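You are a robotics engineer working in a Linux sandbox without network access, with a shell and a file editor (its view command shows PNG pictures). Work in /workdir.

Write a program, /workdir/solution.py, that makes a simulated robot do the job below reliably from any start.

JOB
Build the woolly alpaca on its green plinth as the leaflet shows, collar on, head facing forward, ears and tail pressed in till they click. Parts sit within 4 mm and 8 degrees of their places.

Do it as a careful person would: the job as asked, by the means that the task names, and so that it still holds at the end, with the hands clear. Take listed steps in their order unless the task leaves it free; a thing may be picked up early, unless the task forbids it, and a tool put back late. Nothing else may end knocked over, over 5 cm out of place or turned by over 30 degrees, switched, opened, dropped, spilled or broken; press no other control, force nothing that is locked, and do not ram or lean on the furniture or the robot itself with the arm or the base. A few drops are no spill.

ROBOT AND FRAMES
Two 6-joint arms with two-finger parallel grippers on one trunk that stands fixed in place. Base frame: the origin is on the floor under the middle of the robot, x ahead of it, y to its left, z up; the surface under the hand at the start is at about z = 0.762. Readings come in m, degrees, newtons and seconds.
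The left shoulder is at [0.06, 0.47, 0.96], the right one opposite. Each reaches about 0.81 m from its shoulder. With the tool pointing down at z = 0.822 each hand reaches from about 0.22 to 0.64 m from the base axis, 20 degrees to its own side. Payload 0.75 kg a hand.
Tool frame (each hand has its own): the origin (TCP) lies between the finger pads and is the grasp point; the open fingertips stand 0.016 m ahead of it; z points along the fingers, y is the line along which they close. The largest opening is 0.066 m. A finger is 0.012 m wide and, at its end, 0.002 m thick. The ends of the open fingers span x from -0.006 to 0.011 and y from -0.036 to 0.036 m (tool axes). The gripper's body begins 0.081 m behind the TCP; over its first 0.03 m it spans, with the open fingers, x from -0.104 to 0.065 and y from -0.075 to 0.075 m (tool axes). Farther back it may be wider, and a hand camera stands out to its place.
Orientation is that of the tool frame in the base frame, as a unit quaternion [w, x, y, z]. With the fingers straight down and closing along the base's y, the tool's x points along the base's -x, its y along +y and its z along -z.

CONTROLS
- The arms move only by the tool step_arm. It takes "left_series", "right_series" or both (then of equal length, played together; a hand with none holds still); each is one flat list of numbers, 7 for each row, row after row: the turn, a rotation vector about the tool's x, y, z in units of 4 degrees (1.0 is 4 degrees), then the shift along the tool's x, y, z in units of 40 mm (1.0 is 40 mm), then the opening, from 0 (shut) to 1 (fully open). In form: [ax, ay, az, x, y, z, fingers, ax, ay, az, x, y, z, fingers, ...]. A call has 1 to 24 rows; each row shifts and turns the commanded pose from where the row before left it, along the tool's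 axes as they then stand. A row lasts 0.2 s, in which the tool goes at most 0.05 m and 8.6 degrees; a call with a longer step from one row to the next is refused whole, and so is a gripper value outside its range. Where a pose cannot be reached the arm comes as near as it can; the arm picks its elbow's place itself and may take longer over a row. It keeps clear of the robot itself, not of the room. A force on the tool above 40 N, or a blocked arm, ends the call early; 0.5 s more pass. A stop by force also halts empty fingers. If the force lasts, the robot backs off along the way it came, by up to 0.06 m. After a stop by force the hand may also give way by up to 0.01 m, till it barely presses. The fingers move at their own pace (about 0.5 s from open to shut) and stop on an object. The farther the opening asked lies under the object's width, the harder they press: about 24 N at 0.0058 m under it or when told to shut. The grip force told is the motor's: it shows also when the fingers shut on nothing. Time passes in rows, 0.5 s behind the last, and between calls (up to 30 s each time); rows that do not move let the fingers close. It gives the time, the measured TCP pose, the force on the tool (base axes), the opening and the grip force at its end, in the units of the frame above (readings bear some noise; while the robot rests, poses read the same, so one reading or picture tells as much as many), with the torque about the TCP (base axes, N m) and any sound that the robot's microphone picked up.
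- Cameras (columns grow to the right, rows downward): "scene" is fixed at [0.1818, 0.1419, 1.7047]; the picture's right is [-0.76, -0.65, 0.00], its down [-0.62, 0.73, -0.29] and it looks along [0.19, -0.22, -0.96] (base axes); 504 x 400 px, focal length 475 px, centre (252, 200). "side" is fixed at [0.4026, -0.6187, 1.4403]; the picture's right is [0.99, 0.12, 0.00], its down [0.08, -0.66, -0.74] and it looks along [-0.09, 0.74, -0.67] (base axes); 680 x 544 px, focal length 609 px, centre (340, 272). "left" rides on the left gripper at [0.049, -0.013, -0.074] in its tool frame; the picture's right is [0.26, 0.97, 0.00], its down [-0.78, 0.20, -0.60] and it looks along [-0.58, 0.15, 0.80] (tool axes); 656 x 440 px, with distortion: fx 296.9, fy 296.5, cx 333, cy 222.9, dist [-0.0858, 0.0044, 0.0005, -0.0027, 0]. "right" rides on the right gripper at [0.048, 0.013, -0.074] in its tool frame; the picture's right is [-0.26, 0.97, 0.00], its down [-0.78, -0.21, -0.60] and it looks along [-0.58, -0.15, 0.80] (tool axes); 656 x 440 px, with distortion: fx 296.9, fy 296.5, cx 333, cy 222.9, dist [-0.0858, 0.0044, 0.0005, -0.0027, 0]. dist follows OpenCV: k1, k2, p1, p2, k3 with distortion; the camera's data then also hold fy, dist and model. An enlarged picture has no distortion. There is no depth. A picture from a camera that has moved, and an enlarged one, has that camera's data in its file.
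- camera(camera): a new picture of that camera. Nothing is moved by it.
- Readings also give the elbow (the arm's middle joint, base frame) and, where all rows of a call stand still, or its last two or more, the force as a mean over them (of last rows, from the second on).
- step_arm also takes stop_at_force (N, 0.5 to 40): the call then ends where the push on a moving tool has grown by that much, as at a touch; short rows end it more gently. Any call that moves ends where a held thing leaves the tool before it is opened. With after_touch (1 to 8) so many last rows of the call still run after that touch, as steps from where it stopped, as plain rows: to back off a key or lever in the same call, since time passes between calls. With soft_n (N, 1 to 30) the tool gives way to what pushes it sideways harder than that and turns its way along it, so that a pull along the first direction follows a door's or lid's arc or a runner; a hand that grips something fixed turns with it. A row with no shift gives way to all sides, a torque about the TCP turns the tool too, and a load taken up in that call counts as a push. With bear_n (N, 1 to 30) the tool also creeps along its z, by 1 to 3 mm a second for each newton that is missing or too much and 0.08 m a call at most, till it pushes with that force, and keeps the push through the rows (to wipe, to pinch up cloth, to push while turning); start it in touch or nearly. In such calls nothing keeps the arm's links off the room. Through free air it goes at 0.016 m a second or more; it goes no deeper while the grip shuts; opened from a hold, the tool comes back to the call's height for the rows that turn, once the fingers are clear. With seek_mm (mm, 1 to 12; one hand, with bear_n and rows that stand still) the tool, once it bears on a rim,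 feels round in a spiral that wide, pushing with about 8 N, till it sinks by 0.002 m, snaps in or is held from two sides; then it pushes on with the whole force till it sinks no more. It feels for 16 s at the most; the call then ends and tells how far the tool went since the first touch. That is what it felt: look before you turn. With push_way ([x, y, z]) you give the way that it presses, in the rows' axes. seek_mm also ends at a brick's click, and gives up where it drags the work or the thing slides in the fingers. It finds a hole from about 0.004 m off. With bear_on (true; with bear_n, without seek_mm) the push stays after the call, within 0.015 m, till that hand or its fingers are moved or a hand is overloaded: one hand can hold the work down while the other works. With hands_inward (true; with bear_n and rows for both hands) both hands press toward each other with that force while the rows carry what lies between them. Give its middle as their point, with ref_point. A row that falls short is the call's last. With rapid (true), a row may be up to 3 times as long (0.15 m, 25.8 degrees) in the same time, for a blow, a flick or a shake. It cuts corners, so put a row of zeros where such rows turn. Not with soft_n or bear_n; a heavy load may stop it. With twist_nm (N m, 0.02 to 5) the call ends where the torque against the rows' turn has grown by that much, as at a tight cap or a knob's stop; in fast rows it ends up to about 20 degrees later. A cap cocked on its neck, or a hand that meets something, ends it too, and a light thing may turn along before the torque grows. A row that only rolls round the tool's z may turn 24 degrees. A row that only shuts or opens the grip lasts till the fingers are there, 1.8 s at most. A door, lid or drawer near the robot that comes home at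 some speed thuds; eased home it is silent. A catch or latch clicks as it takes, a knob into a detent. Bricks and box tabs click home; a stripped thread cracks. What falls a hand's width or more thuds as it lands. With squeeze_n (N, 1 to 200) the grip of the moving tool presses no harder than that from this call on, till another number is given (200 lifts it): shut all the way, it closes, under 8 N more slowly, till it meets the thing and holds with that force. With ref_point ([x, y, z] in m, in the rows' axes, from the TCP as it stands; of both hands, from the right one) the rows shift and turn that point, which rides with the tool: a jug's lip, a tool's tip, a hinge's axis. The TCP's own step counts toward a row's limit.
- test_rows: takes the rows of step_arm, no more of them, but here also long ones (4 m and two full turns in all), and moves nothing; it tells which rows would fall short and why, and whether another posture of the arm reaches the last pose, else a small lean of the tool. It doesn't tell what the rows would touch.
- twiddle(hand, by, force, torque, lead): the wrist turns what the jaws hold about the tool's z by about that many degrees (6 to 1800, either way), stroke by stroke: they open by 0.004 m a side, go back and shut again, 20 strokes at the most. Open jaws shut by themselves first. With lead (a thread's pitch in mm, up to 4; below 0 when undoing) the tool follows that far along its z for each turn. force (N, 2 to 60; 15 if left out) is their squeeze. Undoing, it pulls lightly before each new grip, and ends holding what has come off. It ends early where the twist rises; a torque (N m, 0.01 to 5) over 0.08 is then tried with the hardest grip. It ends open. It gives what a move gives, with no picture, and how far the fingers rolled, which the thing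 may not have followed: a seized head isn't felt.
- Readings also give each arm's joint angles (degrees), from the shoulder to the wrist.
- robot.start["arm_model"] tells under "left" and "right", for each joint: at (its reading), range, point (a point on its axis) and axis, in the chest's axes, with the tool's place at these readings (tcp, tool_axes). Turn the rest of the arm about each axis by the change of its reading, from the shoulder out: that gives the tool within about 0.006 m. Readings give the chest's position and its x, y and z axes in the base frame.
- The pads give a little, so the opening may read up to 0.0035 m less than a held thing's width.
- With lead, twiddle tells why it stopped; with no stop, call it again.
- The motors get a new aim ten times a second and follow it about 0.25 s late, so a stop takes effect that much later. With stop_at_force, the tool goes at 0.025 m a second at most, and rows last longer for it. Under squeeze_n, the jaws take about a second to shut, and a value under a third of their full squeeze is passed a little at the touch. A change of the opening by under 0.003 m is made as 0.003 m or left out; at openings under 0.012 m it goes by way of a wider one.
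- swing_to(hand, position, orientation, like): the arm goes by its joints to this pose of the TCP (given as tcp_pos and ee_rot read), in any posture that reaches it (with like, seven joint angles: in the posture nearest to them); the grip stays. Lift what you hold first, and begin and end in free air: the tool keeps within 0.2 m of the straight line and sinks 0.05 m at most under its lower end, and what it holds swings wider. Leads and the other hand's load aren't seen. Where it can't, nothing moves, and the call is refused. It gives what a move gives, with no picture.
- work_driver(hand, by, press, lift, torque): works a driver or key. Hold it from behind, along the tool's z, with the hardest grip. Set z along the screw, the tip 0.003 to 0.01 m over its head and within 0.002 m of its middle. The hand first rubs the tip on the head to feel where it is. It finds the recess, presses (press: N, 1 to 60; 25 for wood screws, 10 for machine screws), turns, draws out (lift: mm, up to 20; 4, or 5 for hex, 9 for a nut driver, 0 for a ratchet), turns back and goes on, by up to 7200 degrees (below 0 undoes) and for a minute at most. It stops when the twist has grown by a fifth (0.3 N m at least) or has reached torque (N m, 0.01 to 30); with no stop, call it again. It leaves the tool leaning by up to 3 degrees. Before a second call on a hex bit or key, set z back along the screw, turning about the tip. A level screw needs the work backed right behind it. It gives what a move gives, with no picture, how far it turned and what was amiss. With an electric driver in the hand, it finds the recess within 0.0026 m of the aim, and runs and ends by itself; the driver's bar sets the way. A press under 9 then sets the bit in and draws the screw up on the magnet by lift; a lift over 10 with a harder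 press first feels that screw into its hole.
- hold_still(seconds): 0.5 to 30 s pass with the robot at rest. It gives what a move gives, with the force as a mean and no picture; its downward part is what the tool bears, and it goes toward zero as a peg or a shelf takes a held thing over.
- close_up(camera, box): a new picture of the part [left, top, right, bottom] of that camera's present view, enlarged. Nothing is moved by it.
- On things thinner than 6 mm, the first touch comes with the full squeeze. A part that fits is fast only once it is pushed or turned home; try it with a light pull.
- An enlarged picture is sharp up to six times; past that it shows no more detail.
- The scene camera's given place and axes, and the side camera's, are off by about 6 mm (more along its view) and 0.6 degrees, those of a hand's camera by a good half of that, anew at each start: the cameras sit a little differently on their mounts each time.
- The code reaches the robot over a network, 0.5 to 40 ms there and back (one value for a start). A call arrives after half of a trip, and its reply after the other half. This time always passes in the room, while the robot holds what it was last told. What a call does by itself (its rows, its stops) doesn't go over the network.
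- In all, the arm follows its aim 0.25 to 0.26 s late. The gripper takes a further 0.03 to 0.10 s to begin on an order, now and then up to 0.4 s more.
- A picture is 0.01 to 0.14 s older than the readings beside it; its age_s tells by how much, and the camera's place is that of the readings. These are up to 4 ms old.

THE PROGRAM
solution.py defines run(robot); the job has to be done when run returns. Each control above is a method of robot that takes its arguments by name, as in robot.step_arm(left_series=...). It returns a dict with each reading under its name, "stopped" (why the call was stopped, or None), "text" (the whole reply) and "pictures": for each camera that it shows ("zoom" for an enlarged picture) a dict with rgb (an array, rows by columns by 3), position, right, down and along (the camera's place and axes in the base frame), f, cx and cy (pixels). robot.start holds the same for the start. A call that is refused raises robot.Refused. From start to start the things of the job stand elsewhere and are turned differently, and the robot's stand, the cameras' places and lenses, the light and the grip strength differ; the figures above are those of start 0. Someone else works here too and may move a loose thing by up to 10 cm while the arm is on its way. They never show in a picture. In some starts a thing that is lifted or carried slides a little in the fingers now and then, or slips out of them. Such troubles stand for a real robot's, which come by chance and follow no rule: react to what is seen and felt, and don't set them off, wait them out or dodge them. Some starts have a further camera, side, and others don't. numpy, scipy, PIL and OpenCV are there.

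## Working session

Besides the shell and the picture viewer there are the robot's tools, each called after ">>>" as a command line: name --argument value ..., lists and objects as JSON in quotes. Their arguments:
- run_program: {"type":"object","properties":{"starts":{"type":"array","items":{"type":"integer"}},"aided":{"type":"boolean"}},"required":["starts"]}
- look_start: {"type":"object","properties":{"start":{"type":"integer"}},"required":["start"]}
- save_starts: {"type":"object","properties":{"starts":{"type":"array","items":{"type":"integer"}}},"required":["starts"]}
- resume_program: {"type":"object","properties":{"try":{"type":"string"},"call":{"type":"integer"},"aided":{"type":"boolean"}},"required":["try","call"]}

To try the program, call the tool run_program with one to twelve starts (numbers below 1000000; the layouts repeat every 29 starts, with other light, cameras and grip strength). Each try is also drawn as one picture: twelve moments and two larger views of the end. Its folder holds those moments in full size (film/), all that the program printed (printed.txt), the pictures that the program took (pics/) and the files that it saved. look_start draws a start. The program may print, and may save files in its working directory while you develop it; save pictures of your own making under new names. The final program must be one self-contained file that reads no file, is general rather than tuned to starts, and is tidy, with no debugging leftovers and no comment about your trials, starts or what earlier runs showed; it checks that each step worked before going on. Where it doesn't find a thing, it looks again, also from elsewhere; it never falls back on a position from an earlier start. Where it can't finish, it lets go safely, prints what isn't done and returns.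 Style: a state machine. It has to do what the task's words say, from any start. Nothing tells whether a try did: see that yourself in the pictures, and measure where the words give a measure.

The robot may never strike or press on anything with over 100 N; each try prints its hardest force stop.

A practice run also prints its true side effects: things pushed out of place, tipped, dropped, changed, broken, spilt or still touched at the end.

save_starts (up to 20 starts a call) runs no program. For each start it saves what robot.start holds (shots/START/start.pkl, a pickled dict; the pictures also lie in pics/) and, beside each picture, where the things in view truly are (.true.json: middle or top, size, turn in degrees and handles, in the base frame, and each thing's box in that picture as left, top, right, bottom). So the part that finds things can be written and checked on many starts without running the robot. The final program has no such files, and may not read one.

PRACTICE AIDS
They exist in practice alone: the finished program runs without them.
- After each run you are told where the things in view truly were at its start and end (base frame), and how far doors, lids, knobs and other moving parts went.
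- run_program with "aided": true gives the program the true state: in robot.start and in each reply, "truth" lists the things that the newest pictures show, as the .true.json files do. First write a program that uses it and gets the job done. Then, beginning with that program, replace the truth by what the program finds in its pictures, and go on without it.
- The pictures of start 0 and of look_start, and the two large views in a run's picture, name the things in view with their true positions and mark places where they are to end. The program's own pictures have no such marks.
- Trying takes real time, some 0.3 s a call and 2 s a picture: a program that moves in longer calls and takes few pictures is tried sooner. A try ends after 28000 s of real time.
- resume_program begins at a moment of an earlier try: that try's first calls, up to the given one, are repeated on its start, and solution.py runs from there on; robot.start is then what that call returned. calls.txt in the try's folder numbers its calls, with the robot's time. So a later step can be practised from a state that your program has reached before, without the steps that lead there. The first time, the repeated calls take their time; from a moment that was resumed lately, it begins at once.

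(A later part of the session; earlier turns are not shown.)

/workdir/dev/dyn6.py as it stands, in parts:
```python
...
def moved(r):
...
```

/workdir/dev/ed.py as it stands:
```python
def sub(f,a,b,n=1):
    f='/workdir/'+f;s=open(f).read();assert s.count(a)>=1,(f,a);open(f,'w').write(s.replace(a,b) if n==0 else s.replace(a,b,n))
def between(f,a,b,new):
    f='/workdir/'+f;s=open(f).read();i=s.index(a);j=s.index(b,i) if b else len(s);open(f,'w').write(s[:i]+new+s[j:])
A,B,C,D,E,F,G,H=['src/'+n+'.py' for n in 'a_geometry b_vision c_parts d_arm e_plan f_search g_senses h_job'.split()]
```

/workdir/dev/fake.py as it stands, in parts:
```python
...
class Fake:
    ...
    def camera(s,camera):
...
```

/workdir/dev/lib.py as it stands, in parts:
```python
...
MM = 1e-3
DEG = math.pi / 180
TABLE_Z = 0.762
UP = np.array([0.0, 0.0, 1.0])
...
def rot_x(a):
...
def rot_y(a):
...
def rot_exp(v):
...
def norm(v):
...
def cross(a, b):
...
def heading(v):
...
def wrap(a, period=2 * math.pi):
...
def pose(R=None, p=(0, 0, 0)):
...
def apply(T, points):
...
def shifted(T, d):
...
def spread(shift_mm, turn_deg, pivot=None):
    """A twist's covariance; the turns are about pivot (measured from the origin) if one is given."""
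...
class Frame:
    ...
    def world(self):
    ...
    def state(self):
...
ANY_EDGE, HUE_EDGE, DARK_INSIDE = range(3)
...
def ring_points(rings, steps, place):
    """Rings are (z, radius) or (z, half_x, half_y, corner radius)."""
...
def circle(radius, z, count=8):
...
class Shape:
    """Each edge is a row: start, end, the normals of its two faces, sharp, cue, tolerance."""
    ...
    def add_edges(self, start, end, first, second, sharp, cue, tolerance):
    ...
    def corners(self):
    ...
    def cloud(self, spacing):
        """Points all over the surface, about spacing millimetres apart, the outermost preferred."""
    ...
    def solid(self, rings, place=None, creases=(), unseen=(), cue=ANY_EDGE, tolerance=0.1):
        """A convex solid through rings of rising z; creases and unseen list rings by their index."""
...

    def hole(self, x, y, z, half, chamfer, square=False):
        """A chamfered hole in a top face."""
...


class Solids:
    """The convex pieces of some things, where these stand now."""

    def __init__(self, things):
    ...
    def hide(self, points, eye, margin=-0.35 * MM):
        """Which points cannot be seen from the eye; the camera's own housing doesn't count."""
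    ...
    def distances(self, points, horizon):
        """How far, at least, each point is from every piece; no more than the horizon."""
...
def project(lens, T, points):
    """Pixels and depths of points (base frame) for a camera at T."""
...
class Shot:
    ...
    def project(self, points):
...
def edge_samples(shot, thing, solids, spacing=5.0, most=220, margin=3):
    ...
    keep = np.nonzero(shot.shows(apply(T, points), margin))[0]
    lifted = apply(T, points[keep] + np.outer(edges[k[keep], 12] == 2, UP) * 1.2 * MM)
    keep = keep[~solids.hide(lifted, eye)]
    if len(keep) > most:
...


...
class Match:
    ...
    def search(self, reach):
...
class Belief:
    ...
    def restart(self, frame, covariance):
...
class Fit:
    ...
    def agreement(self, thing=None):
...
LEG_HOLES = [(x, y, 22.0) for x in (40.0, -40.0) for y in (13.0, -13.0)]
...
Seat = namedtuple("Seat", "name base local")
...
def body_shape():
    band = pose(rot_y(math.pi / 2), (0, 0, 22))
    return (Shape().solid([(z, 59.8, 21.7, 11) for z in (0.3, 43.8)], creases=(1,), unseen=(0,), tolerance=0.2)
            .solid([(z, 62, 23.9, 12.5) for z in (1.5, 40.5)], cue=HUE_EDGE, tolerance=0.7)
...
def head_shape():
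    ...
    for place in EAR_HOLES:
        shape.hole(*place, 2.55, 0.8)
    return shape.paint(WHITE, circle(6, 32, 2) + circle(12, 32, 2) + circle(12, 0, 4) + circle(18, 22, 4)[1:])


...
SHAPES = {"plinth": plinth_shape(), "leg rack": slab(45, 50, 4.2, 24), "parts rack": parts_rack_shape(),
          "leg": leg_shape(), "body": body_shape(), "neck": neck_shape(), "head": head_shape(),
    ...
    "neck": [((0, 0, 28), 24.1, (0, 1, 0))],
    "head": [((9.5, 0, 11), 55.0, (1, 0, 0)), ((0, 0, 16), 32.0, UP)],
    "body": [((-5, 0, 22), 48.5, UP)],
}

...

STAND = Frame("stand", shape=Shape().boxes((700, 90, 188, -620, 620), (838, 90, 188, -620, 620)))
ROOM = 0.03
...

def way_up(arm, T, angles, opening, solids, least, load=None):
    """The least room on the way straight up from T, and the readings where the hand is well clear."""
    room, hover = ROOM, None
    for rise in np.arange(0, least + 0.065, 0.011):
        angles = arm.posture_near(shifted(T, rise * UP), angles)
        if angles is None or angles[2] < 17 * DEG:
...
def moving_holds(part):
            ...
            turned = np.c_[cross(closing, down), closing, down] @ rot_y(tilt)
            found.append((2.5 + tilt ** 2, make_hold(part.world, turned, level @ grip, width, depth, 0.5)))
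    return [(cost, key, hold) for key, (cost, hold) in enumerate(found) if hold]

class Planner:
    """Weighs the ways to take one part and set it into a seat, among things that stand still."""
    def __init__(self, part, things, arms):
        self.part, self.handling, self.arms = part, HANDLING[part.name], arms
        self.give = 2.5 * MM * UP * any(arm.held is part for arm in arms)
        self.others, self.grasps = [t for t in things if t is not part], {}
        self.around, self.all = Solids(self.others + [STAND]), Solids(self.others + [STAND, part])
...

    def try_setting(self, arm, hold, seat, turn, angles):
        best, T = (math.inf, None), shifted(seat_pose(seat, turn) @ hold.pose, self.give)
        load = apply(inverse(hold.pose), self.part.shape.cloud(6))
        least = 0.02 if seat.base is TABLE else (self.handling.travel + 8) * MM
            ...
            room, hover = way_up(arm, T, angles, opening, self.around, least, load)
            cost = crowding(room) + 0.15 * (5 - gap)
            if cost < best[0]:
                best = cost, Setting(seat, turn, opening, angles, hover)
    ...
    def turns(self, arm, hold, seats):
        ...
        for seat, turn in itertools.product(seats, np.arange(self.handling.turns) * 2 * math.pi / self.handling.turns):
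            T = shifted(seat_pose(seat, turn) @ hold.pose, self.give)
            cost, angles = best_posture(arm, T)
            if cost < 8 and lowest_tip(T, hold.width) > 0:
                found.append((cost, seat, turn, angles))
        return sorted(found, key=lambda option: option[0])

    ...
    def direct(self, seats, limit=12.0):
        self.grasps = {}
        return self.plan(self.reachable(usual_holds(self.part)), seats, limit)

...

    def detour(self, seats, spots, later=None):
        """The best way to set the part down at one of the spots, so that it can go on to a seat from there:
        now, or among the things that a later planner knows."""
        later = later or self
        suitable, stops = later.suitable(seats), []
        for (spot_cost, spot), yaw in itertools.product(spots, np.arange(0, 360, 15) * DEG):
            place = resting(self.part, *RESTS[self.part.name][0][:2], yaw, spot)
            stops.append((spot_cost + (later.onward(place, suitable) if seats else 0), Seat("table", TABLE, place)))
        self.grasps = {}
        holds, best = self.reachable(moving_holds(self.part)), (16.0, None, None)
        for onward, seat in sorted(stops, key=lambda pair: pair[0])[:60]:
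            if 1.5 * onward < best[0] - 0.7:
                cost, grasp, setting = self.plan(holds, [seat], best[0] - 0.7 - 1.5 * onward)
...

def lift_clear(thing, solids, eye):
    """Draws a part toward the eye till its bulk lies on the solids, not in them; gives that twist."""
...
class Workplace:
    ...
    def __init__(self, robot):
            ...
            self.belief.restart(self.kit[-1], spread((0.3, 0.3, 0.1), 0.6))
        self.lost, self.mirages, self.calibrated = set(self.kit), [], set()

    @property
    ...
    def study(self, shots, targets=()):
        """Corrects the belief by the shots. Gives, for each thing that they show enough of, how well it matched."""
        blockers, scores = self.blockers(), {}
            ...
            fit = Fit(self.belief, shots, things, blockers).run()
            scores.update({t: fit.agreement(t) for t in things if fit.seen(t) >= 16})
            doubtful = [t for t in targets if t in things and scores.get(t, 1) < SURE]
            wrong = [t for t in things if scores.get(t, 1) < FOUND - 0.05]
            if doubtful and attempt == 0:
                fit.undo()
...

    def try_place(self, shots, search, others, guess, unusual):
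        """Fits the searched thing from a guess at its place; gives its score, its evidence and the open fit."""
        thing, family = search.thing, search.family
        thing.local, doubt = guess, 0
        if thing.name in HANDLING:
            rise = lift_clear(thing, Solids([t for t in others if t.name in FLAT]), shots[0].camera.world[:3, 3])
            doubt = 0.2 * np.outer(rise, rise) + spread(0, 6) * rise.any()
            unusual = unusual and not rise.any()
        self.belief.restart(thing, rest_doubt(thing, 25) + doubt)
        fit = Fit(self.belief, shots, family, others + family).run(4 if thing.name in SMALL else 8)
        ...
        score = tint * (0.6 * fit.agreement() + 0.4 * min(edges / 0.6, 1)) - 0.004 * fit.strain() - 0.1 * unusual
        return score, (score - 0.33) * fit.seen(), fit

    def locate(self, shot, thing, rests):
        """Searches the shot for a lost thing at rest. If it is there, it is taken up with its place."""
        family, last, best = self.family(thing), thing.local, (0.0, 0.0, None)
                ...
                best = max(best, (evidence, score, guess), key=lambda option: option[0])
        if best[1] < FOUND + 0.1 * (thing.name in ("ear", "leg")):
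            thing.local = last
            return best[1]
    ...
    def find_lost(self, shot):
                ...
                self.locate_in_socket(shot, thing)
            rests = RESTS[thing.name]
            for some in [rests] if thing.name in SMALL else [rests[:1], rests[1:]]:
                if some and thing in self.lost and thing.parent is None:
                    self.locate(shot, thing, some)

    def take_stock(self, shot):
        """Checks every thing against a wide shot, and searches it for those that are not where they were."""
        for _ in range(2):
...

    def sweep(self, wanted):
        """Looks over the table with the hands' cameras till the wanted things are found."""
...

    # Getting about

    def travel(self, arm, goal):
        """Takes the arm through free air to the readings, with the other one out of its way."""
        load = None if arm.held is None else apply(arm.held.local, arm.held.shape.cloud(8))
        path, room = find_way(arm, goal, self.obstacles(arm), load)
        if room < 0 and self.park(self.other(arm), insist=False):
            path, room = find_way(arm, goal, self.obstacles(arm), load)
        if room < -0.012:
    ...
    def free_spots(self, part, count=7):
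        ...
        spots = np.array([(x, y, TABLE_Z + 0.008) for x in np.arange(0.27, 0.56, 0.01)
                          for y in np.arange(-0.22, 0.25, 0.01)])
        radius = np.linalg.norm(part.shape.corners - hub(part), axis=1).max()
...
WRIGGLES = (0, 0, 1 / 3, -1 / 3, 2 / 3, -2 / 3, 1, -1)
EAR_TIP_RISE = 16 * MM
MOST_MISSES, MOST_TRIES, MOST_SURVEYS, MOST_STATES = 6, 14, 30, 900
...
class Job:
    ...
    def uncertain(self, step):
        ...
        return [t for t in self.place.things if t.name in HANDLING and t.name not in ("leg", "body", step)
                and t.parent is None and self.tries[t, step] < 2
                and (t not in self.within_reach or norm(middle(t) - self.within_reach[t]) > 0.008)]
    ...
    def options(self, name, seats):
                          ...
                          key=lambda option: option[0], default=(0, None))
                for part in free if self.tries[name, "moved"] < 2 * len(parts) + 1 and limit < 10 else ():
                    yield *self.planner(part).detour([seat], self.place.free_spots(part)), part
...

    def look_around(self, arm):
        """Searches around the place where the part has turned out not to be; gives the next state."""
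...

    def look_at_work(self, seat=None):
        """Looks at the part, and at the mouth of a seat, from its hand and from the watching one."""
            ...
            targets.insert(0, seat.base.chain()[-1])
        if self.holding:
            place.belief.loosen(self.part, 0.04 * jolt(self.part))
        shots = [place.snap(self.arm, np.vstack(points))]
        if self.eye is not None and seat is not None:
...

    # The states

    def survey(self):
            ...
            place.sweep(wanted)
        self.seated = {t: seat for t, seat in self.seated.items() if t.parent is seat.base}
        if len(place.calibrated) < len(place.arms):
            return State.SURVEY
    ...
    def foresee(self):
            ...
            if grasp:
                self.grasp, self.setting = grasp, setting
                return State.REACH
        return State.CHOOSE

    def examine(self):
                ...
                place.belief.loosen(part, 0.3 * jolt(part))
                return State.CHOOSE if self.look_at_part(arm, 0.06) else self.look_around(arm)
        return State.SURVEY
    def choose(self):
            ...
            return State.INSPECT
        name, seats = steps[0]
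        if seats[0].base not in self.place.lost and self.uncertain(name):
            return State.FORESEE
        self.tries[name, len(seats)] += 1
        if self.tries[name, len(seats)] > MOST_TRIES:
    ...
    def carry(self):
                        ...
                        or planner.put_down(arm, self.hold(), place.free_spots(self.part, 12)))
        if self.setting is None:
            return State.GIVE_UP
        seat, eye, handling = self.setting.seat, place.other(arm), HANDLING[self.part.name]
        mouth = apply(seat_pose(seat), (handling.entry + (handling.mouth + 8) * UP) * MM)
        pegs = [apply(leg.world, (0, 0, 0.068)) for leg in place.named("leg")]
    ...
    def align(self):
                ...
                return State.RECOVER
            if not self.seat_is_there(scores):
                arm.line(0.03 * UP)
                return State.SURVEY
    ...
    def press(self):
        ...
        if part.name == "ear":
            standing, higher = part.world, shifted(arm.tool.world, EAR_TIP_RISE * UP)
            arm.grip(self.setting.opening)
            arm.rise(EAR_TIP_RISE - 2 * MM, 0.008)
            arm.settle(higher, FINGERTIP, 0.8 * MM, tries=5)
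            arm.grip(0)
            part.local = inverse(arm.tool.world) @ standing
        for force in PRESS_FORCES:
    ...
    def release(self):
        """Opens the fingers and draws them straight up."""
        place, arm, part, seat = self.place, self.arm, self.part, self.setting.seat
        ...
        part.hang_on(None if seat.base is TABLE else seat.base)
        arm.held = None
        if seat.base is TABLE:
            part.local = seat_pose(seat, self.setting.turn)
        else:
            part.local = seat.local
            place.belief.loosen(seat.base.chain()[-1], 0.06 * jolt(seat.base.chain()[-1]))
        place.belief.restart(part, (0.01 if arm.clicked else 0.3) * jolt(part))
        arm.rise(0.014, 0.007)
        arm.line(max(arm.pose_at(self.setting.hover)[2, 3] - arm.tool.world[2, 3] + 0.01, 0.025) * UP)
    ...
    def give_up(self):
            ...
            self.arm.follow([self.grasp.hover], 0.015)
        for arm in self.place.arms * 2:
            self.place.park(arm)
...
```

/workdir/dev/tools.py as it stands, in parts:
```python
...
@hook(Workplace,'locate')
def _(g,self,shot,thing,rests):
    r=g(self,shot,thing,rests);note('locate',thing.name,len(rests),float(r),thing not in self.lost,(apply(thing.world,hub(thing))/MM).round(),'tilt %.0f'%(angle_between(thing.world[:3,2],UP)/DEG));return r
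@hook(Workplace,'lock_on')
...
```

```bash
cd /workdir && cat > /tmp/e5.py <<'EOF'
exec(open('/workdir/dev/ed.py').read())
# bottom holes
between(A,'    def hole(self','\n\nclass Solids','''    def hole(self, x, y, z, half, chamfer, square=False, below=False):
        """A chamfered hole in a top face, or in a bottom one."""
        rings = [(-d, h, h, 0 if square else h) for d, h in ((chamfer, half), (0, half + chamfer))]
        place = pose(rot_x(math.pi * below), (x, y, z))
        P = ring_points(rings, 4, place)
        Q = np.roll(P, -1, axis=1)
        inward = -np.cross(Q[1] - P[0], P[1] - Q[0])
        inward /= np.linalg.norm(inward, axis=1, keepdims=True)
        face = np.broadcast_to(place[:3, 2], P[1].shape)
        self.add_edges(P[1], Q[1], face, face, True, ANY_EDGE, 0.15)
        self.add_edges(P[0], Q[0], inward, inward, 2, DARK_INSIDE, 0.1)
        return self
''')
sub(B,'''    lifted = apply(T, points[keep] + np.outer(edges[k[keep], 12] == 2, UP) * 1.2 * MM)
''','''    sunken = (edges[k[keep], 12] == 2) * np.sign(edges[k[keep], 8])
    lifted = apply(T, points[keep] + np.outer(sunken, UP) * 1.2 * MM)
''')
sub(C,'''    band = pose(rot_y(math.pi / 2), (0, 0, 22))
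    return (Shape().solid(''','''    shape, band = Shape(), pose(rot_y(math.pi / 2), (0, 0, 22))
    for x, y, _ in LEG_HOLES:
        shape.hole(x, y, 0, 4.1, 0.9, below=True)
    return (shape.solid(''')
sub(C,'''        shape.hole(*place, 2.55, 0.8)
''','''        shape.hole(*place, 2.55, 0.8)
    shape.hole(0, 0, 0, 6.15, 0.9, square=True, below=True)
''')
sub(C,'''    "head": [((9.5, 0, 11), 55.0, (1, 0, 0)), ((0, 0, 16), 32.0, UP)],
    "body": [((-5, 0, 22), 48.5, UP)],
''','''    "head": [((9.5, 0, 11), 55.0, (1, 0, 0)), ((0, 0, 3), 34.0, (0, 1, 0))] + [((0, y, 16), 32.0, UP) for y in (13, -13)],
    "body": [((-5, 0, 7), 50.5, (0, 1, 0))] + [((-5, y, 22), 48.5, UP) for y in (18, -18)],
''')
sub(E,'found.append((2.5 + tilt ** 2, make_hold(part.world, turned, level @ grip, width, depth, 0.5)))','''hold = make_hold(part.world, turned, level @ grip, width, depth, 0.5)
            found.append((2.5 + tilt ** 2 + 1.5 * closing[2] ** 2, hold))''')
# ways out
sub(E,'''def way_up(arm, T, angles, opening, solids, least, load=None):
    """The least room on the way straight up from T, and the readings where the hand is well clear."""''','''def way_out(arm, T, angles, opening, solids, least, load=None, way=UP):
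    """The least room on the straight way out from T, and the readings where the hand is well clear."""''')
sub(E,'shifted(T, rise * UP), angles)','shifted(T, rise * way), angles)')
sub(E,'way_up(','way_out(',0)
sub(E,'''        self.give = 2.5 * MM * UP * any(arm.held is part for arm in arms)
''','''        self.held = any(arm.held is part for arm in arms)
''')
sub(E,'''    def try_setting(self, arm, hold, seat, turn, angles):
        best, T = (math.inf, None), shifted(seat_pose(seat, turn) @ hold.pose, self.give)
''','''    def tool_for(self, hold, seat, turn):
        """Where the tool lets go of the part; one that has shifted in the fingers may be let go a little high."""
        return shifted(seat_pose(seat, turn) @ hold.pose, self.held * (6 if seat.base is TABLE else 2.5) * MM * UP)

    def try_setting(self, arm, hold, seat, turn, angles):
        best, T = (math.inf, None), self.tool_for(hold, seat, turn)
''')
sub(E,'''            cost = crowding(room) + 0.15 * (5 - gap)
''','''            if seat.name == "edge":
                room = min(room, way_out(arm, T, angles, opening, self.around, 0.04, way=-T[:3, 2])[0])
            cost = crowding(room) + 0.15 * (5 - gap)
''')
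sub(E,'''            T = shifted(seat_pose(seat, turn) @ hold.pose, self.give)
            cost, angles = best_posture(arm, T)
            if cost < 8 and lowest_tip(T, hold.width) > 0:
                found.append((cost, seat, turn, angles))
''','''            T = self.tool_for(hold, seat, turn)
            cost, angles = best_posture(arm, T)
            spare = lowest_tip(T, hold.width) if cost < 8 else 0
            if spare > 0:
                found.append((cost + self.held * max(2 - spare / (3.5 * MM), 0), seat, turn, angles))
''')
between(E,'    def detour(self','        self.grasps = {}\n        holds, best','''    def detour(self, seats, spots, later=None):
        """The best way to set the part down at one of the spots, so that it can go on to a seat from there:
        now, or among the things that a later planner knows."""
        later = later or self
        suitable, stops = later.suitable(seats), []
        for (spot_cost, spot), yaw in itertools.product(spots, np.arange(0, 360, 15) * DEG):
            place = resting(self.part, *RESTS[self.part.name][0][:2], yaw, spot)
            cost = spot_cost + (later.onward(place, suitable) if seats else 0)
            edges = [Seat("edge", TABLE, resting(self.part, roll, 0, yaw, spot)) for roll in righting_rolls(self.part)]
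            stops += [(min(cost, spot_cost + 4), seat) for seat in edges] or [(cost, Seat("table", TABLE, place))]
''')
sub(E,'''        for onward, seat in sorted(stops, key=lambda pair: pair[0])[:60]:
''','''        for onward, seat in sorted(stops, key=lambda pair: pair[0])[:300 if righting_rolls(self.part) else 60]:
''')
sub(E,'''class Planner:''','''def righting_rolls(part):
    """For a body or head that has rolled over: how it is stood on an edge, to fall a quarter turn toward upright."""
    upward = part.world[2, :3]
    if part.name not in ("body", "head") or abs(upward[1]) < 0.7 and upward[2] > -0.7:
        return []
    return [125, -125] if upward[2] <= -0.7 else [math.copysign(35, upward[1])]


class Planner:''')
# search
between(G,'    def try_place','        self.belief.restart(thing, rest_doubt','''    def try_place(self, shots, search, others, guess, unusual):
        """Fits the searched thing from a guess at its place; gives its score, its evidence and the open fit."""
        thing, family = search.thing, search.family
        thing.local, doubt = guess, 0
        if thing.name in HANDLING:
            rise = lift_clear(thing, Solids([t for t in others if t.name in FLAT]), shots[0].camera.world[:3, 3])
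            doubt = 0.2 * np.outer(rise, rise) + spread(0, 6) * rise.any()
            unusual = unusual and not rise.any()
''')
sub(G,'''        return score, (score - 0.33) * fit.seen(), fit
''','''        if thing.name in HANDLING and not is_plausible(thing, [t for t in others if t.name in SHAPES]):
            score = 0.0
        return score, (score - 0.33) * fit.seen(), fit
''')
sub(F,'''def lift_clear(''','''def is_plausible(part, others):
    """Whether a part lies in the work area, and not inside another thing."""
    spot = apply(part.world, hub(part))[:2]
    return ((AREA[0] < spot).all() and (spot < AREA[1] - (0.04, 0)).all()
            and Solids(others).distances(bulk_of(part), MM).min() > -2.5 * MM)


def lift_clear(''')
sub(G,'''    def locate(self, shot, thing, rests):
        """Searches the shot for a lost thing at rest. If it is there, it is taken up with its place."""''','''    def locate(self, shot, thing, rests, least):
        """Searches the shot for a lost thing at rest. If it scores the least, it is taken up with its place."""''')
sub(G,'''        if best[1] < FOUND + 0.1 * (thing.name in ("ear", "leg")):
''','''        if best[1] < least:
''')
between(G,'            rests = RESTS[thing.name]\n','    def take_stock','''            rests = RESTS[thing.name]
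            if thing in self.lost and thing.parent is None and thing.name not in SMALL and len(rests) > 1:
                self.locate(shot, thing, rests[:1], SURE - 0.06)
            if thing in self.lost and thing.parent is None:
                self.locate(shot, thing, rests, FOUND + 0.1 * (thing.name in ("ear", "leg")))

''')
between(G,'    def sweep(self','    # Getting about','''    def vantages(self, spot):
        """The views of a spot on the table that a free hand can take: the arm, its readings and its camera's place."""
        solids = Solids(self.things + [STAND])
        for arm, swing, elevation in itertools.product(self.arms, (0, 35, -35, 70, -70), (75, 55, 35)):
            T = viewing_pose(arm, spot, heading(spot - arm.origin) + swing * DEG, elevation * DEG, 0.24)
            cost, angles = best_posture(arm, T)
            if arm.held is None and cost < 8 and clearance(arm, angles, arm.width, solids) > ROOM - MM:
                yield arm, angles, (T @ arm.camera.local)[:3, 3]

    def sweep(self, wanted):
        """Looks over the table with the hands' cameras till the wanted things are found: first near where they
        were, and where the overhead camera doesn't see."""
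        cells = np.array([(x, y, TABLE_Z + 0.007) for x in np.arange(0.2, 0.66, 0.02) for y in np.arange(-0.32, 0.35, 0.02)])
        cells[Solids([t for t in self.things if t.name in FLAT]).distances(cells, MM) < 0, 2] += 0.023
        solids = Solids(self.things)
        cells = cells[solids.distances(cells, MM) > 0]
        near = np.linalg.norm(cells[:, None] - cells, axis=2) < 0.075
        gaps = np.min([np.linalg.norm((cells - middle(t))[:, :2], axis=1) for t in wanted], axis=0)
        chances = (np.exp(-(gaps / 0.1) ** 2) + 0.03) * (1 + 5 * solids.hide(cells, self.overhead.world[:3, 3]))
        for _ in range(14):
            if self.lost.isdisjoint(wanted):
                return
            k = np.argmax(near @ chances + 8 * chances)
            views = [(near[k] & ~solids.hide(cells, eye, 3 * MM), arm, angles) for arm, angles, eye in self.vantages(cells[k])]
            if views:
                seen, arm, angles = max(views, key=lambda view: view[0] @ chances)
                self.travel(arm, angles)
                shot = self.snap(arm, ball(cells[k], 0.1), 1.8)
                self.study([shot])
                self.find_lost(shot)
                chances[seen] *= 0.12
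            chances[near[k]] *= 0.5

''')
sub(G,'''        load = None if arm.held is None else apply(arm.held.local, arm.held.shape.cloud(8))
        path, room''','''        load = None if arm.held is None else apply(arm.held.local, arm.held.shape.cloud(8))
        if clearance(arm, goal, arm.width, Solids(self.other(arm).limbs), tips=False) < 0.012:
            self.park(self.other(arm))
        path, room''')
sub(G,'''            scores.update({t: fit.agreement(t) for t in things if fit.seen(t) >= 16})
''','''            scores.update({t: fit.agreement(t) for t in things if fit.seen(t) >= 16})
            self.upset |= any(t.parent is None and t not in targets and fit.seen(t) >= 40 and scores[t] < 0.12
                              for t in things)
''')
sub(G,'''        self.lost, self.mirages, self.calibrated = set(self.kit), [], set()
''','''        self.lost, self.mirages, self.calibrated, self.upset = set(self.kit), [], set(), False
''')
sub(G,'''        """Corrects the belief by the shots. Gives, for each thing that they show enough of, how well it matched."""''','''        """Corrects the belief by the shots. Gives, for each thing that they show enough of, how well it matched,
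        and notes it as an upset if something else has plainly been moved."""''')
# job
between(H,'    def look_around(self','    def look_at_work','''    def miss_part(self):
        """Notes that the part is not where it was thought to be; gives the next state."""
        if self.part.parent is None:
            self.place.mirages.append((self.part.name, apply(self.part.world, hub(self.part))))
            self.place.lose(self.part)
        return State.SURVEY

    def upset(self):
        """Whether the pictures have shown that something was moved."""
        self.tries["upset"] += self.place.upset
        return self.place.upset and self.tries["upset"] < MOST_TRIES

''')
sub(H,'self.look_around(arm)','self.miss_part()',0)
sub(H,'''        self.seated = {t: seat for t, seat in self.seated.items() if t.parent is seat.base}
''','''        self.seated, place.upset = {t: seat for t, seat in self.seated.items() if t.parent is seat.base}, False
''')
sub(H,'''        name, seats = steps[0]
        if seats[0].base not in''','''        name, seats = steps[0]
        if self.upset():
            return State.SURVEY
        if seats[0].base not in''')
sub(H,'''            return self.miss_part()
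        for above in (0.012, 0.0):
''','''            return self.miss_part()
        if self.upset():
            return State.SURVEY
        for above in (0.012, 0.0):
''')
sub(H,'''            if not self.seat_is_there(scores):
''','''            if not self.seat_is_there(scores) or self.upset():
''')
sub(H,'self.tries[t, step] < 2','self.tries[t, step] < 5')
sub(H,'''                self.grasp, self.setting = grasp, setting
                return State.REACH
''','''                self.grasp, self.setting = grasp, setting
                return State.REACH
            self.tries[part, steps[0][0]] += 5
''')
sub(H,'< 2 * len(parts) + 1 and','< 2 * len(parts) + 3 and')
sub(H,'''        if self.setting is None:
            return State.GIVE_UP
''','''        if self.setting is None:
            self.put_back()
            return State.SURVEY
''')
between(H,'        if self.holding:\n            self.place.travel(self.arm, self.grasp.hover)\n            self.arm.follow','        for arm in self.place.arms * 2','''        if self.holding:
            self.put_back()
''')
sub(H,'''    # The states
''','''    def put_back(self):
        """Lets the part go where it was taken from."""
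        arm = self.arm
        self.place.travel(arm, self.grasp.hover)
        arm.line(arm.pose_at(self.grasp.angles)[:3, 3] + 3 * MM * UP - arm.tool.world[:3, 3], 0.012)
        arm.grip(self.grasp.opening)
        arm.held = None
        self.place.lose(self.part)
        arm.line(0.04 * UP, 0.015)

    # The states
''')
sub(H,'''            standing, higher = part.world, shifted(arm.tool.world, EAR_TIP_RISE * UP)
            arm.grip(self.setting.opening)
            arm.rise(EAR_TIP_RISE - 2 * MM, 0.008)
            arm.settle(higher, FINGERTIP, 0.8 * MM, tries=5)
            arm.grip(0)
''','''            standing, tool = part.world, arm.tool.world
            shoulder = apply(standing, EAR_SHOULDER * UP)[2] - TABLE_Z - lowest_tip(tool, 0)
            for rise in shoulder, shoulder - 3 * MM, 0.0:
                arm.grip(self.setting.opening)
                arm.rise(rise - 2 * MM - arm.miss(tool, FINGERTIP)[2] * -1, 0.008)
                arm.settle(shifted(tool, rise * UP), FINGERTIP, 0.8 * MM, tries=5, push=0)
                arm.grip(0)
                if arm.width > 4 * MM:
                    break
''')
sub(H,' - arm.miss(tool, FINGERTIP)[2] * -1',' + arm.miss(tool, FINGERTIP)[2]')
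sub(H,'EAR_TIP_RISE = 16 * MM','EAR_SHOULDER = 20.5 * MM')
sub(H,'''        arm.held = None
        if seat.base is TABLE:
''','''        arm.held = None
        if seat.name == "edge":
            arm.line(-0.045 * arm.tool.world[:3, 2], 0.008)
            arm.line(0.03 * UP)
            place.lose(part)
            return State.SURVEY
        if seat.base is TABLE:
''')
sub(H,'''"""Opens the fingers and draws them straight up."""''','''"""Opens the fingers and draws them straight up, or back from under a part that stands on an edge."""''')
sub('dev/tools.py',"def _(g,self,shot,thing,rests):\n    r=g(self,shot,thing,rests)","def _(g,self,shot,thing,rests,least):\n    r=g(self,shot,thing,rests,least)")
EOF
python3 /tmp/e5.py
cat > /tmp/a.py <<'EOF'
exec(open('/workdir/dev/rs.py').read());exec(open('/workdir/dev/top.py').read())
job,w,shots,T=restore(17,14,237);t=time.time();w.take_stock(shots[0]);b=w.named('body')[0];print(b in w.lost,b.world,time.time()-t)
job,w,shots,T=restore(17,14,251);w.lose(w.named('body')[0]);t=time.time();w.find_lost(shots[0]);b=w.named('body')[0];print(b in w.lost,b.world,time.time()-t)
im=[ov(w,shots[0])]
name,seats=job.open_steps()[0];t=time.time()
for o in job.options(name,seats):
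    print(o[0],o[1] and (o[3].name,o[1].arm.hand,np.degrees(o[1].angles).round(),o[2].seat.name,o[2].seat.local,np.degrees(o[2].angles).round()),time.time()-t)
    if o[1]: break
job,w,shots,T=restore(17,21,88);t=time.time();w.take_stock(shots[0]);print([(t in w.lost,t.world[:3,3]) for t in w.named('ear')])
im.append(ov(w,shots[0])[600:1100,700:1400])
sheet(im,2,656,440)
EOF
python3 /tmp/a.py
```

```text
False [[-0.05  0.01  1.    0.21]
 [-1.   -0.02 -0.05  0.14]
 [ 0.02 -1.    0.01  0.79]
 [ 0.    0.    0.    1.  ]] 7.5938401222229
False [[-0.01 -0.01 -1.    0.26]
 [-1.    0.    0.01  0.14]
 [ 0.    1.   -0.01  0.79]
 [ 0.    0.    0.    1.  ]] 7.045384883880615
7.0 None 5.3698625564575195
16.0 None 6.941650867462158
14.0 None 6.943634748458862
7.0 None 6.945311069488525
16.0 None 8.475654363632202
14.0 None 8.477437734603882
[(False, array([ 0.56, -0.  ,  0.77])), (False, array([ 0.42, -0.13,  0.77]))]
```

View /workdir/m.png

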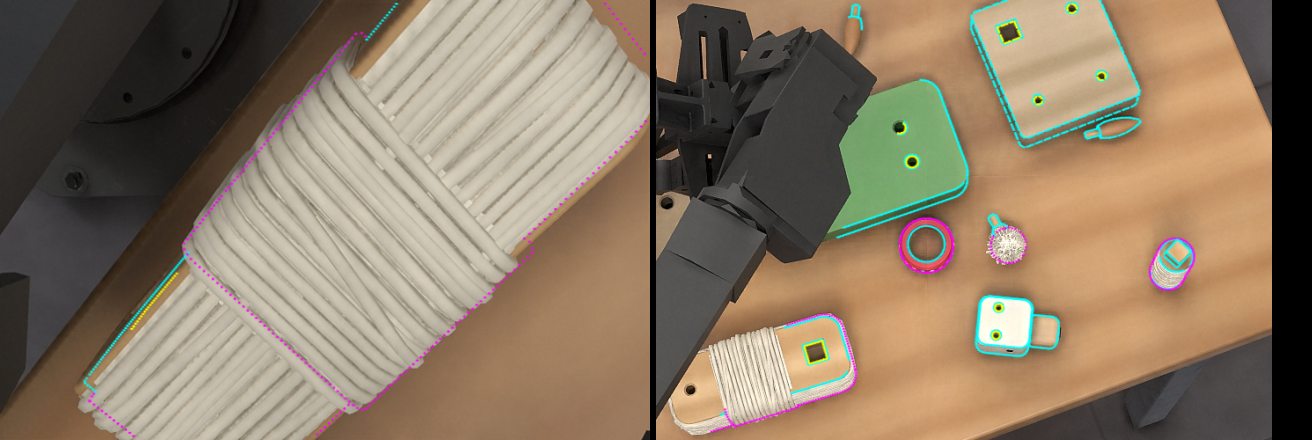

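```bash
cd /workdir && cat > /tmp/a.py <<'EOF'
exec(open('/workdir/dev/rs.py').read());exec(open('/workdir/dev/top.py').read())
job,w,shots,T=restore(17,14,251);w.lose(w.named('body')[0]);w.find_lost(shots[0]);p=w.named('body')[0]
P=job.planner(p);H=P.reachable(moving_holds(p));print(len(H),P.easiest(16),righting_rolls(p))
spots=w.free_spots(p);print([(round(c,1),s) for c,s in spots])
G=[(c,a,k,h,q) for c,a,k,h,q in H if P.try_grasp(a,h,q)[1]];print(len(G))
from collections import Counter
for c,arm,k,h,q in G[:30:4]:
    C=Counter()
    for _,spot in spots:
        for yaw in range(0,360,15):
            seat=Seat('edge',TABLE,resting(p,35,0,yaw*DEG,spot));Tt=P.tool_for(h,seat,0);cost,a=best_posture(arm,Tt)
            if cost>=8: C['posture']+=1;continue
            if lowest_tip(Tt,h.width)<=0: C['tip']+=1;continue
            cl=clearance(arm,a,(h.width+10)*MM,P.around,tips=False)
            if cl<.6*MM: C['clear %.0f'%(clearance(arm,a,(h.width+10)*MM,Solids([STAND]),tips=False)/MM)]+=1;continue
            C['ok' if P.try_setting(arm,h,seat,0,a)[1] else 'way']+=1
    print(round(c,1),arm.hand,h.grip/MM,np.degrees(q).round(),dict(C))
EOF
python3 /tmp/a.py
```

```text
95 16 [35.0]
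[(np.float64(2.4), array([0.28, 0.14, 0.77])), (np.float64(2.8), array([0.39, 0.14, 0.77])), (np.float64(4.3), array([0.54, 0.22, 0.77])), (np.float64(5.1), array([ 0.52, -0.22,  0.77])), (np.float64(5.3), array([ 0.29, -0.21,  0.77])), (np.float64(6.2), array([ 0.45, -0.22,  0.77])), (np.float64(6.5), array([ 0.38, -0.22,  0.77]))]
0
```

```bash
cd /workdir && cat > /tmp/a.py <<'EOF'
exec(open('/workdir/dev/rs.py').read());exec(open('/workdir/dev/top.py').read())
job,w,shots,T=restore(17,14,251);w.lose(w.named('body')[0]);w.find_lost(shots[0]);p=w.named('body')[0]
P=job.planner(p);H=P.reachable(moving_holds(p));out=[]
for c,arm,k,hold,ang in H:
    T=p.world@hold.pose;o=(hold.width+12)*MM
    pts,wanted=hand_points(arm.tool.shape,round(o,3));W=apply(T,pts)
    g={t.name+str(i):(Solids([t]).distances(W,.02)-wanted).min()/MM for i,t in enumerate(w.things+[STAND])}
    out.append((min(g.values()),'%.1f'%c,arm.hand,hold.width,(hold.grip/MM).round(),'tilt %.0f'%(math.acos(-T[2,2])/DEG),'%.1f'%P.try_grasp(arm,hold,ang)[0],{k:round(float(v),1) for k,v in g.items() if v<2}))
for o in sorted(out,key=lambda o:-o[0])[:12]: print('   ',*o[1:])
print([ (t.name,t.shape.corners.min(0),t.shape.corners.max(0)) for t in w.clutter])
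sheet([topview(w,(.35,.1),.3)],1,520,520)
EOF
python3 /tmp/a.py
```

```text
    4.0 left 48.5 [-5. 18. 22.] tilt 6 inf {'stand20': -2.2}
    4.1 left 48.5 [-5. 18. 22.] tilt 1 inf {'stand20': -2.2}
    4.1 left 48.5 [-5. 18. 22.] tilt 6 inf {'stand20': -2.2}
    4.0 left 48.5 [-5. 18. 22.] tilt 1 inf {'stand20': -2.3}
    4.0 left 48.5 [-5. 18. 22.] tilt 6 inf {'stand20': -2.3}
    4.1 left 48.5 [-5. 18. 22.] tilt 6 inf {'stand20': -2.3}
    4.1 left 48.5 [-5. 18. 22.] tilt 12 inf {'stand20': -3.5}
    4.2 left 48.5 [-5. 18. 22.] tilt 12 inf {'stand20': -3.5}
    4.8 right 48.5 [-5. 18. 22.] tilt 12 inf {'stand20': -3.5}
    4.0 left 48.5 [-5. 18. 22.] tilt 12 inf {'stand20': -5.4}
    4.2 left 48.5 [-5. 18. 22.] tilt 12 inf {'stand20': -5.4}
    4.7 right 48.5 [-5. 18. 22.] tilt 12 inf {'stand20': -5.4}
[('clutter', array([0.31, 0.43, 0.76]), array([0.47, 0.49, 0.82])), ('clutter', array([ 0.55, -0.63,  0.76]), array([1.72, 0.8 , 0.82])), ('clutter', array([-0.42, -1.21,  0.76]), array([ 1.72, -0.12,  0.82])), ('clutter', array([-0.47, -1.21,  0.76]), array([0.01, 0.45, 0.82])), ('clutter', array([-0.47,  0.17,  0.76]), array([0.92, 0.8 , 0.82]))]
```

```bash
cd /workdir && cat > /tmp/a.py <<'EOF'
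exec(open('/workdir/dev/rs.py').read())
ims=[]
for n,c in ((14,'side'),(14,'scene'),(0,'side'),(3,'side'),(5,'side'),(0,'scene')):
    P=pickle.load(open(f'/workdir/shots/{n}/start.pkl','rb'))['pictures']
    if c not in P: continue
    p=P[c];im=cv2.resize(np.uint8(255*(p['rgb'][:,:,::-1]/255.)**.6),None,fx=2,fy=2)
    for x,z,col in ((.188,.838,(0,0,255)),(.09,.838,(0,255,0)),(.2,.762,(255,0,0))):
        u=project({k:v for k,v in p.items() if k!='rgb'},camT(p),[(x,y,z) for y in np.arange(-.6,.61,.05)])[0]
        for a in u: cv2.circle(im,tuple((2*a).astype(int)),3,col,-1)
    ims.append(im)
sheet(ims[:4],2,800,640)
EOF
python3 /tmp/a.py
```

```text
(no output)
```

View /workdir/m.png

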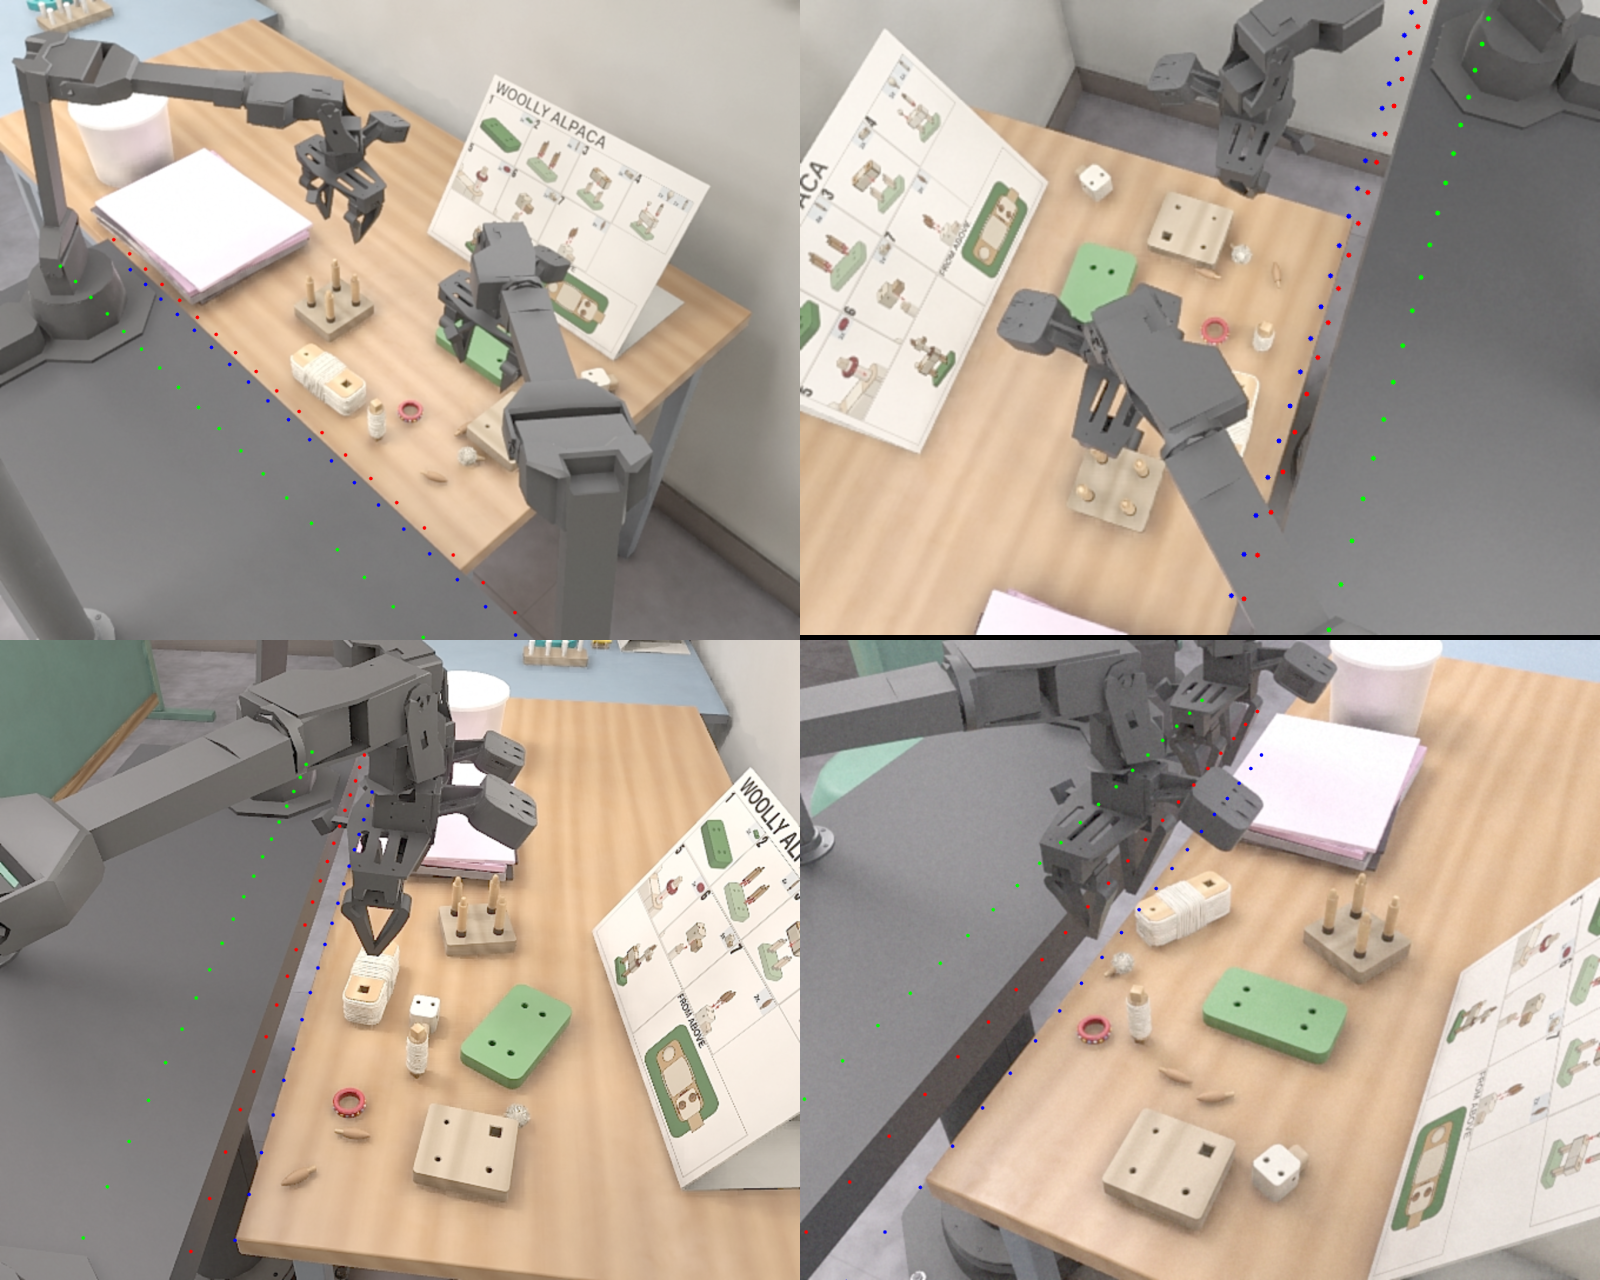

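```bash
cd /workdir && cat > /tmp/e6.py <<'EOF'
exec(open('/workdir/dev/ed.py').read())
sub(E,'(700, 90, 188, -620, 620), (838, 90, 188, -620, 620)','(700, 60, 172, -620, 620), (838, 60, 172, -620, 620)')
sub(G,'''for y in np.arange(-0.22, 0.25, 0.01)])''','''for y in np.arange(max(hull[:, 0, 1].min(), -0.22), 0.25, 0.01)])''')
sub(E,'''class Planner:''','''def toppled(part):
    """The rest into which a part falls that stands on an edge."""
    T, corners = part.world, apply(part.world, part.shape.corners)
    roll, edge = math.atan2(T[2, 1], T[2, 2]), corners[np.argmin(corners[:, 2])]
    fall = wrap(roll, math.pi / 2)
    spot = edge + rot_exp(-fall * T[:3, 0]) @ (apply(T, hub(part)) - edge)
    return resting(part, (roll - fall) / DEG, 0, heading(T[:3, 0]), spot)


class Planner:''')
sub(H,'''            arm.line(0.03 * UP)
            place.lose(part)
            return State.SURVEY
''','''            arm.line(0.03 * UP)
            part.local = toppled(part)
            place.belief.restart(part, jolt(part))
            return State.SURVEY
''')
sub(G,'''scores.update({t: fit.agreement(t) for t in things if fit.seen(t) >= 16})''','''scores.update({t: fit.agreement(t) for t in things if fit.seen(t) >= 16})''')
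EOF
python3 /tmp/e6.py
cat > /tmp/a.py <<'EOF'
exec(open('/workdir/dev/rs.py').read());exec(open('/workdir/dev/top.py').read())
job,w,shots,T=restore(17,14,251);w.lose(w.named('body')[0]);w.find_lost(shots[0]);p=w.named('body')[0]
name,seats=job.open_steps()[0];t=time.time()
for o in job.options(name,seats):
    print(o[0],o[1] and (o[3].name,o[1].arm.hand,np.degrees(o[1].angles).round(),o[2].seat.name,o[2].seat.local,np.degrees(o[2].angles).round()),time.time()-t)
    if o[1]: break
p.local=o[2].seat.local;print(toppled(p))
EOF
python3 /tmp/a.py
```

```text
7.0 None 5.379640340805054
8.587258456616848 ('body', 'left', array([ 55.,  14., 127.,  26.,  28., -54.]), 'edge', array([[-0.5 ,  0.71, -0.5 ,  0.29],
       [-0.87, -0.41,  0.29,  0.14],
       [ 0.  ,  0.57,  0.82,  0.78],
       [ 0.  ,  0.  ,  0.  ,  1.  ]]), array([ 40.,  56.,  65.,  32., 111., -73.])) 6.439316034317017
[[-0.5   0.87  0.    0.29]
 [-0.87 -0.5   0.    0.14]
 [ 0.    0.    1.    0.76]
 [ 0.    0.    0.    1.  ]]
```

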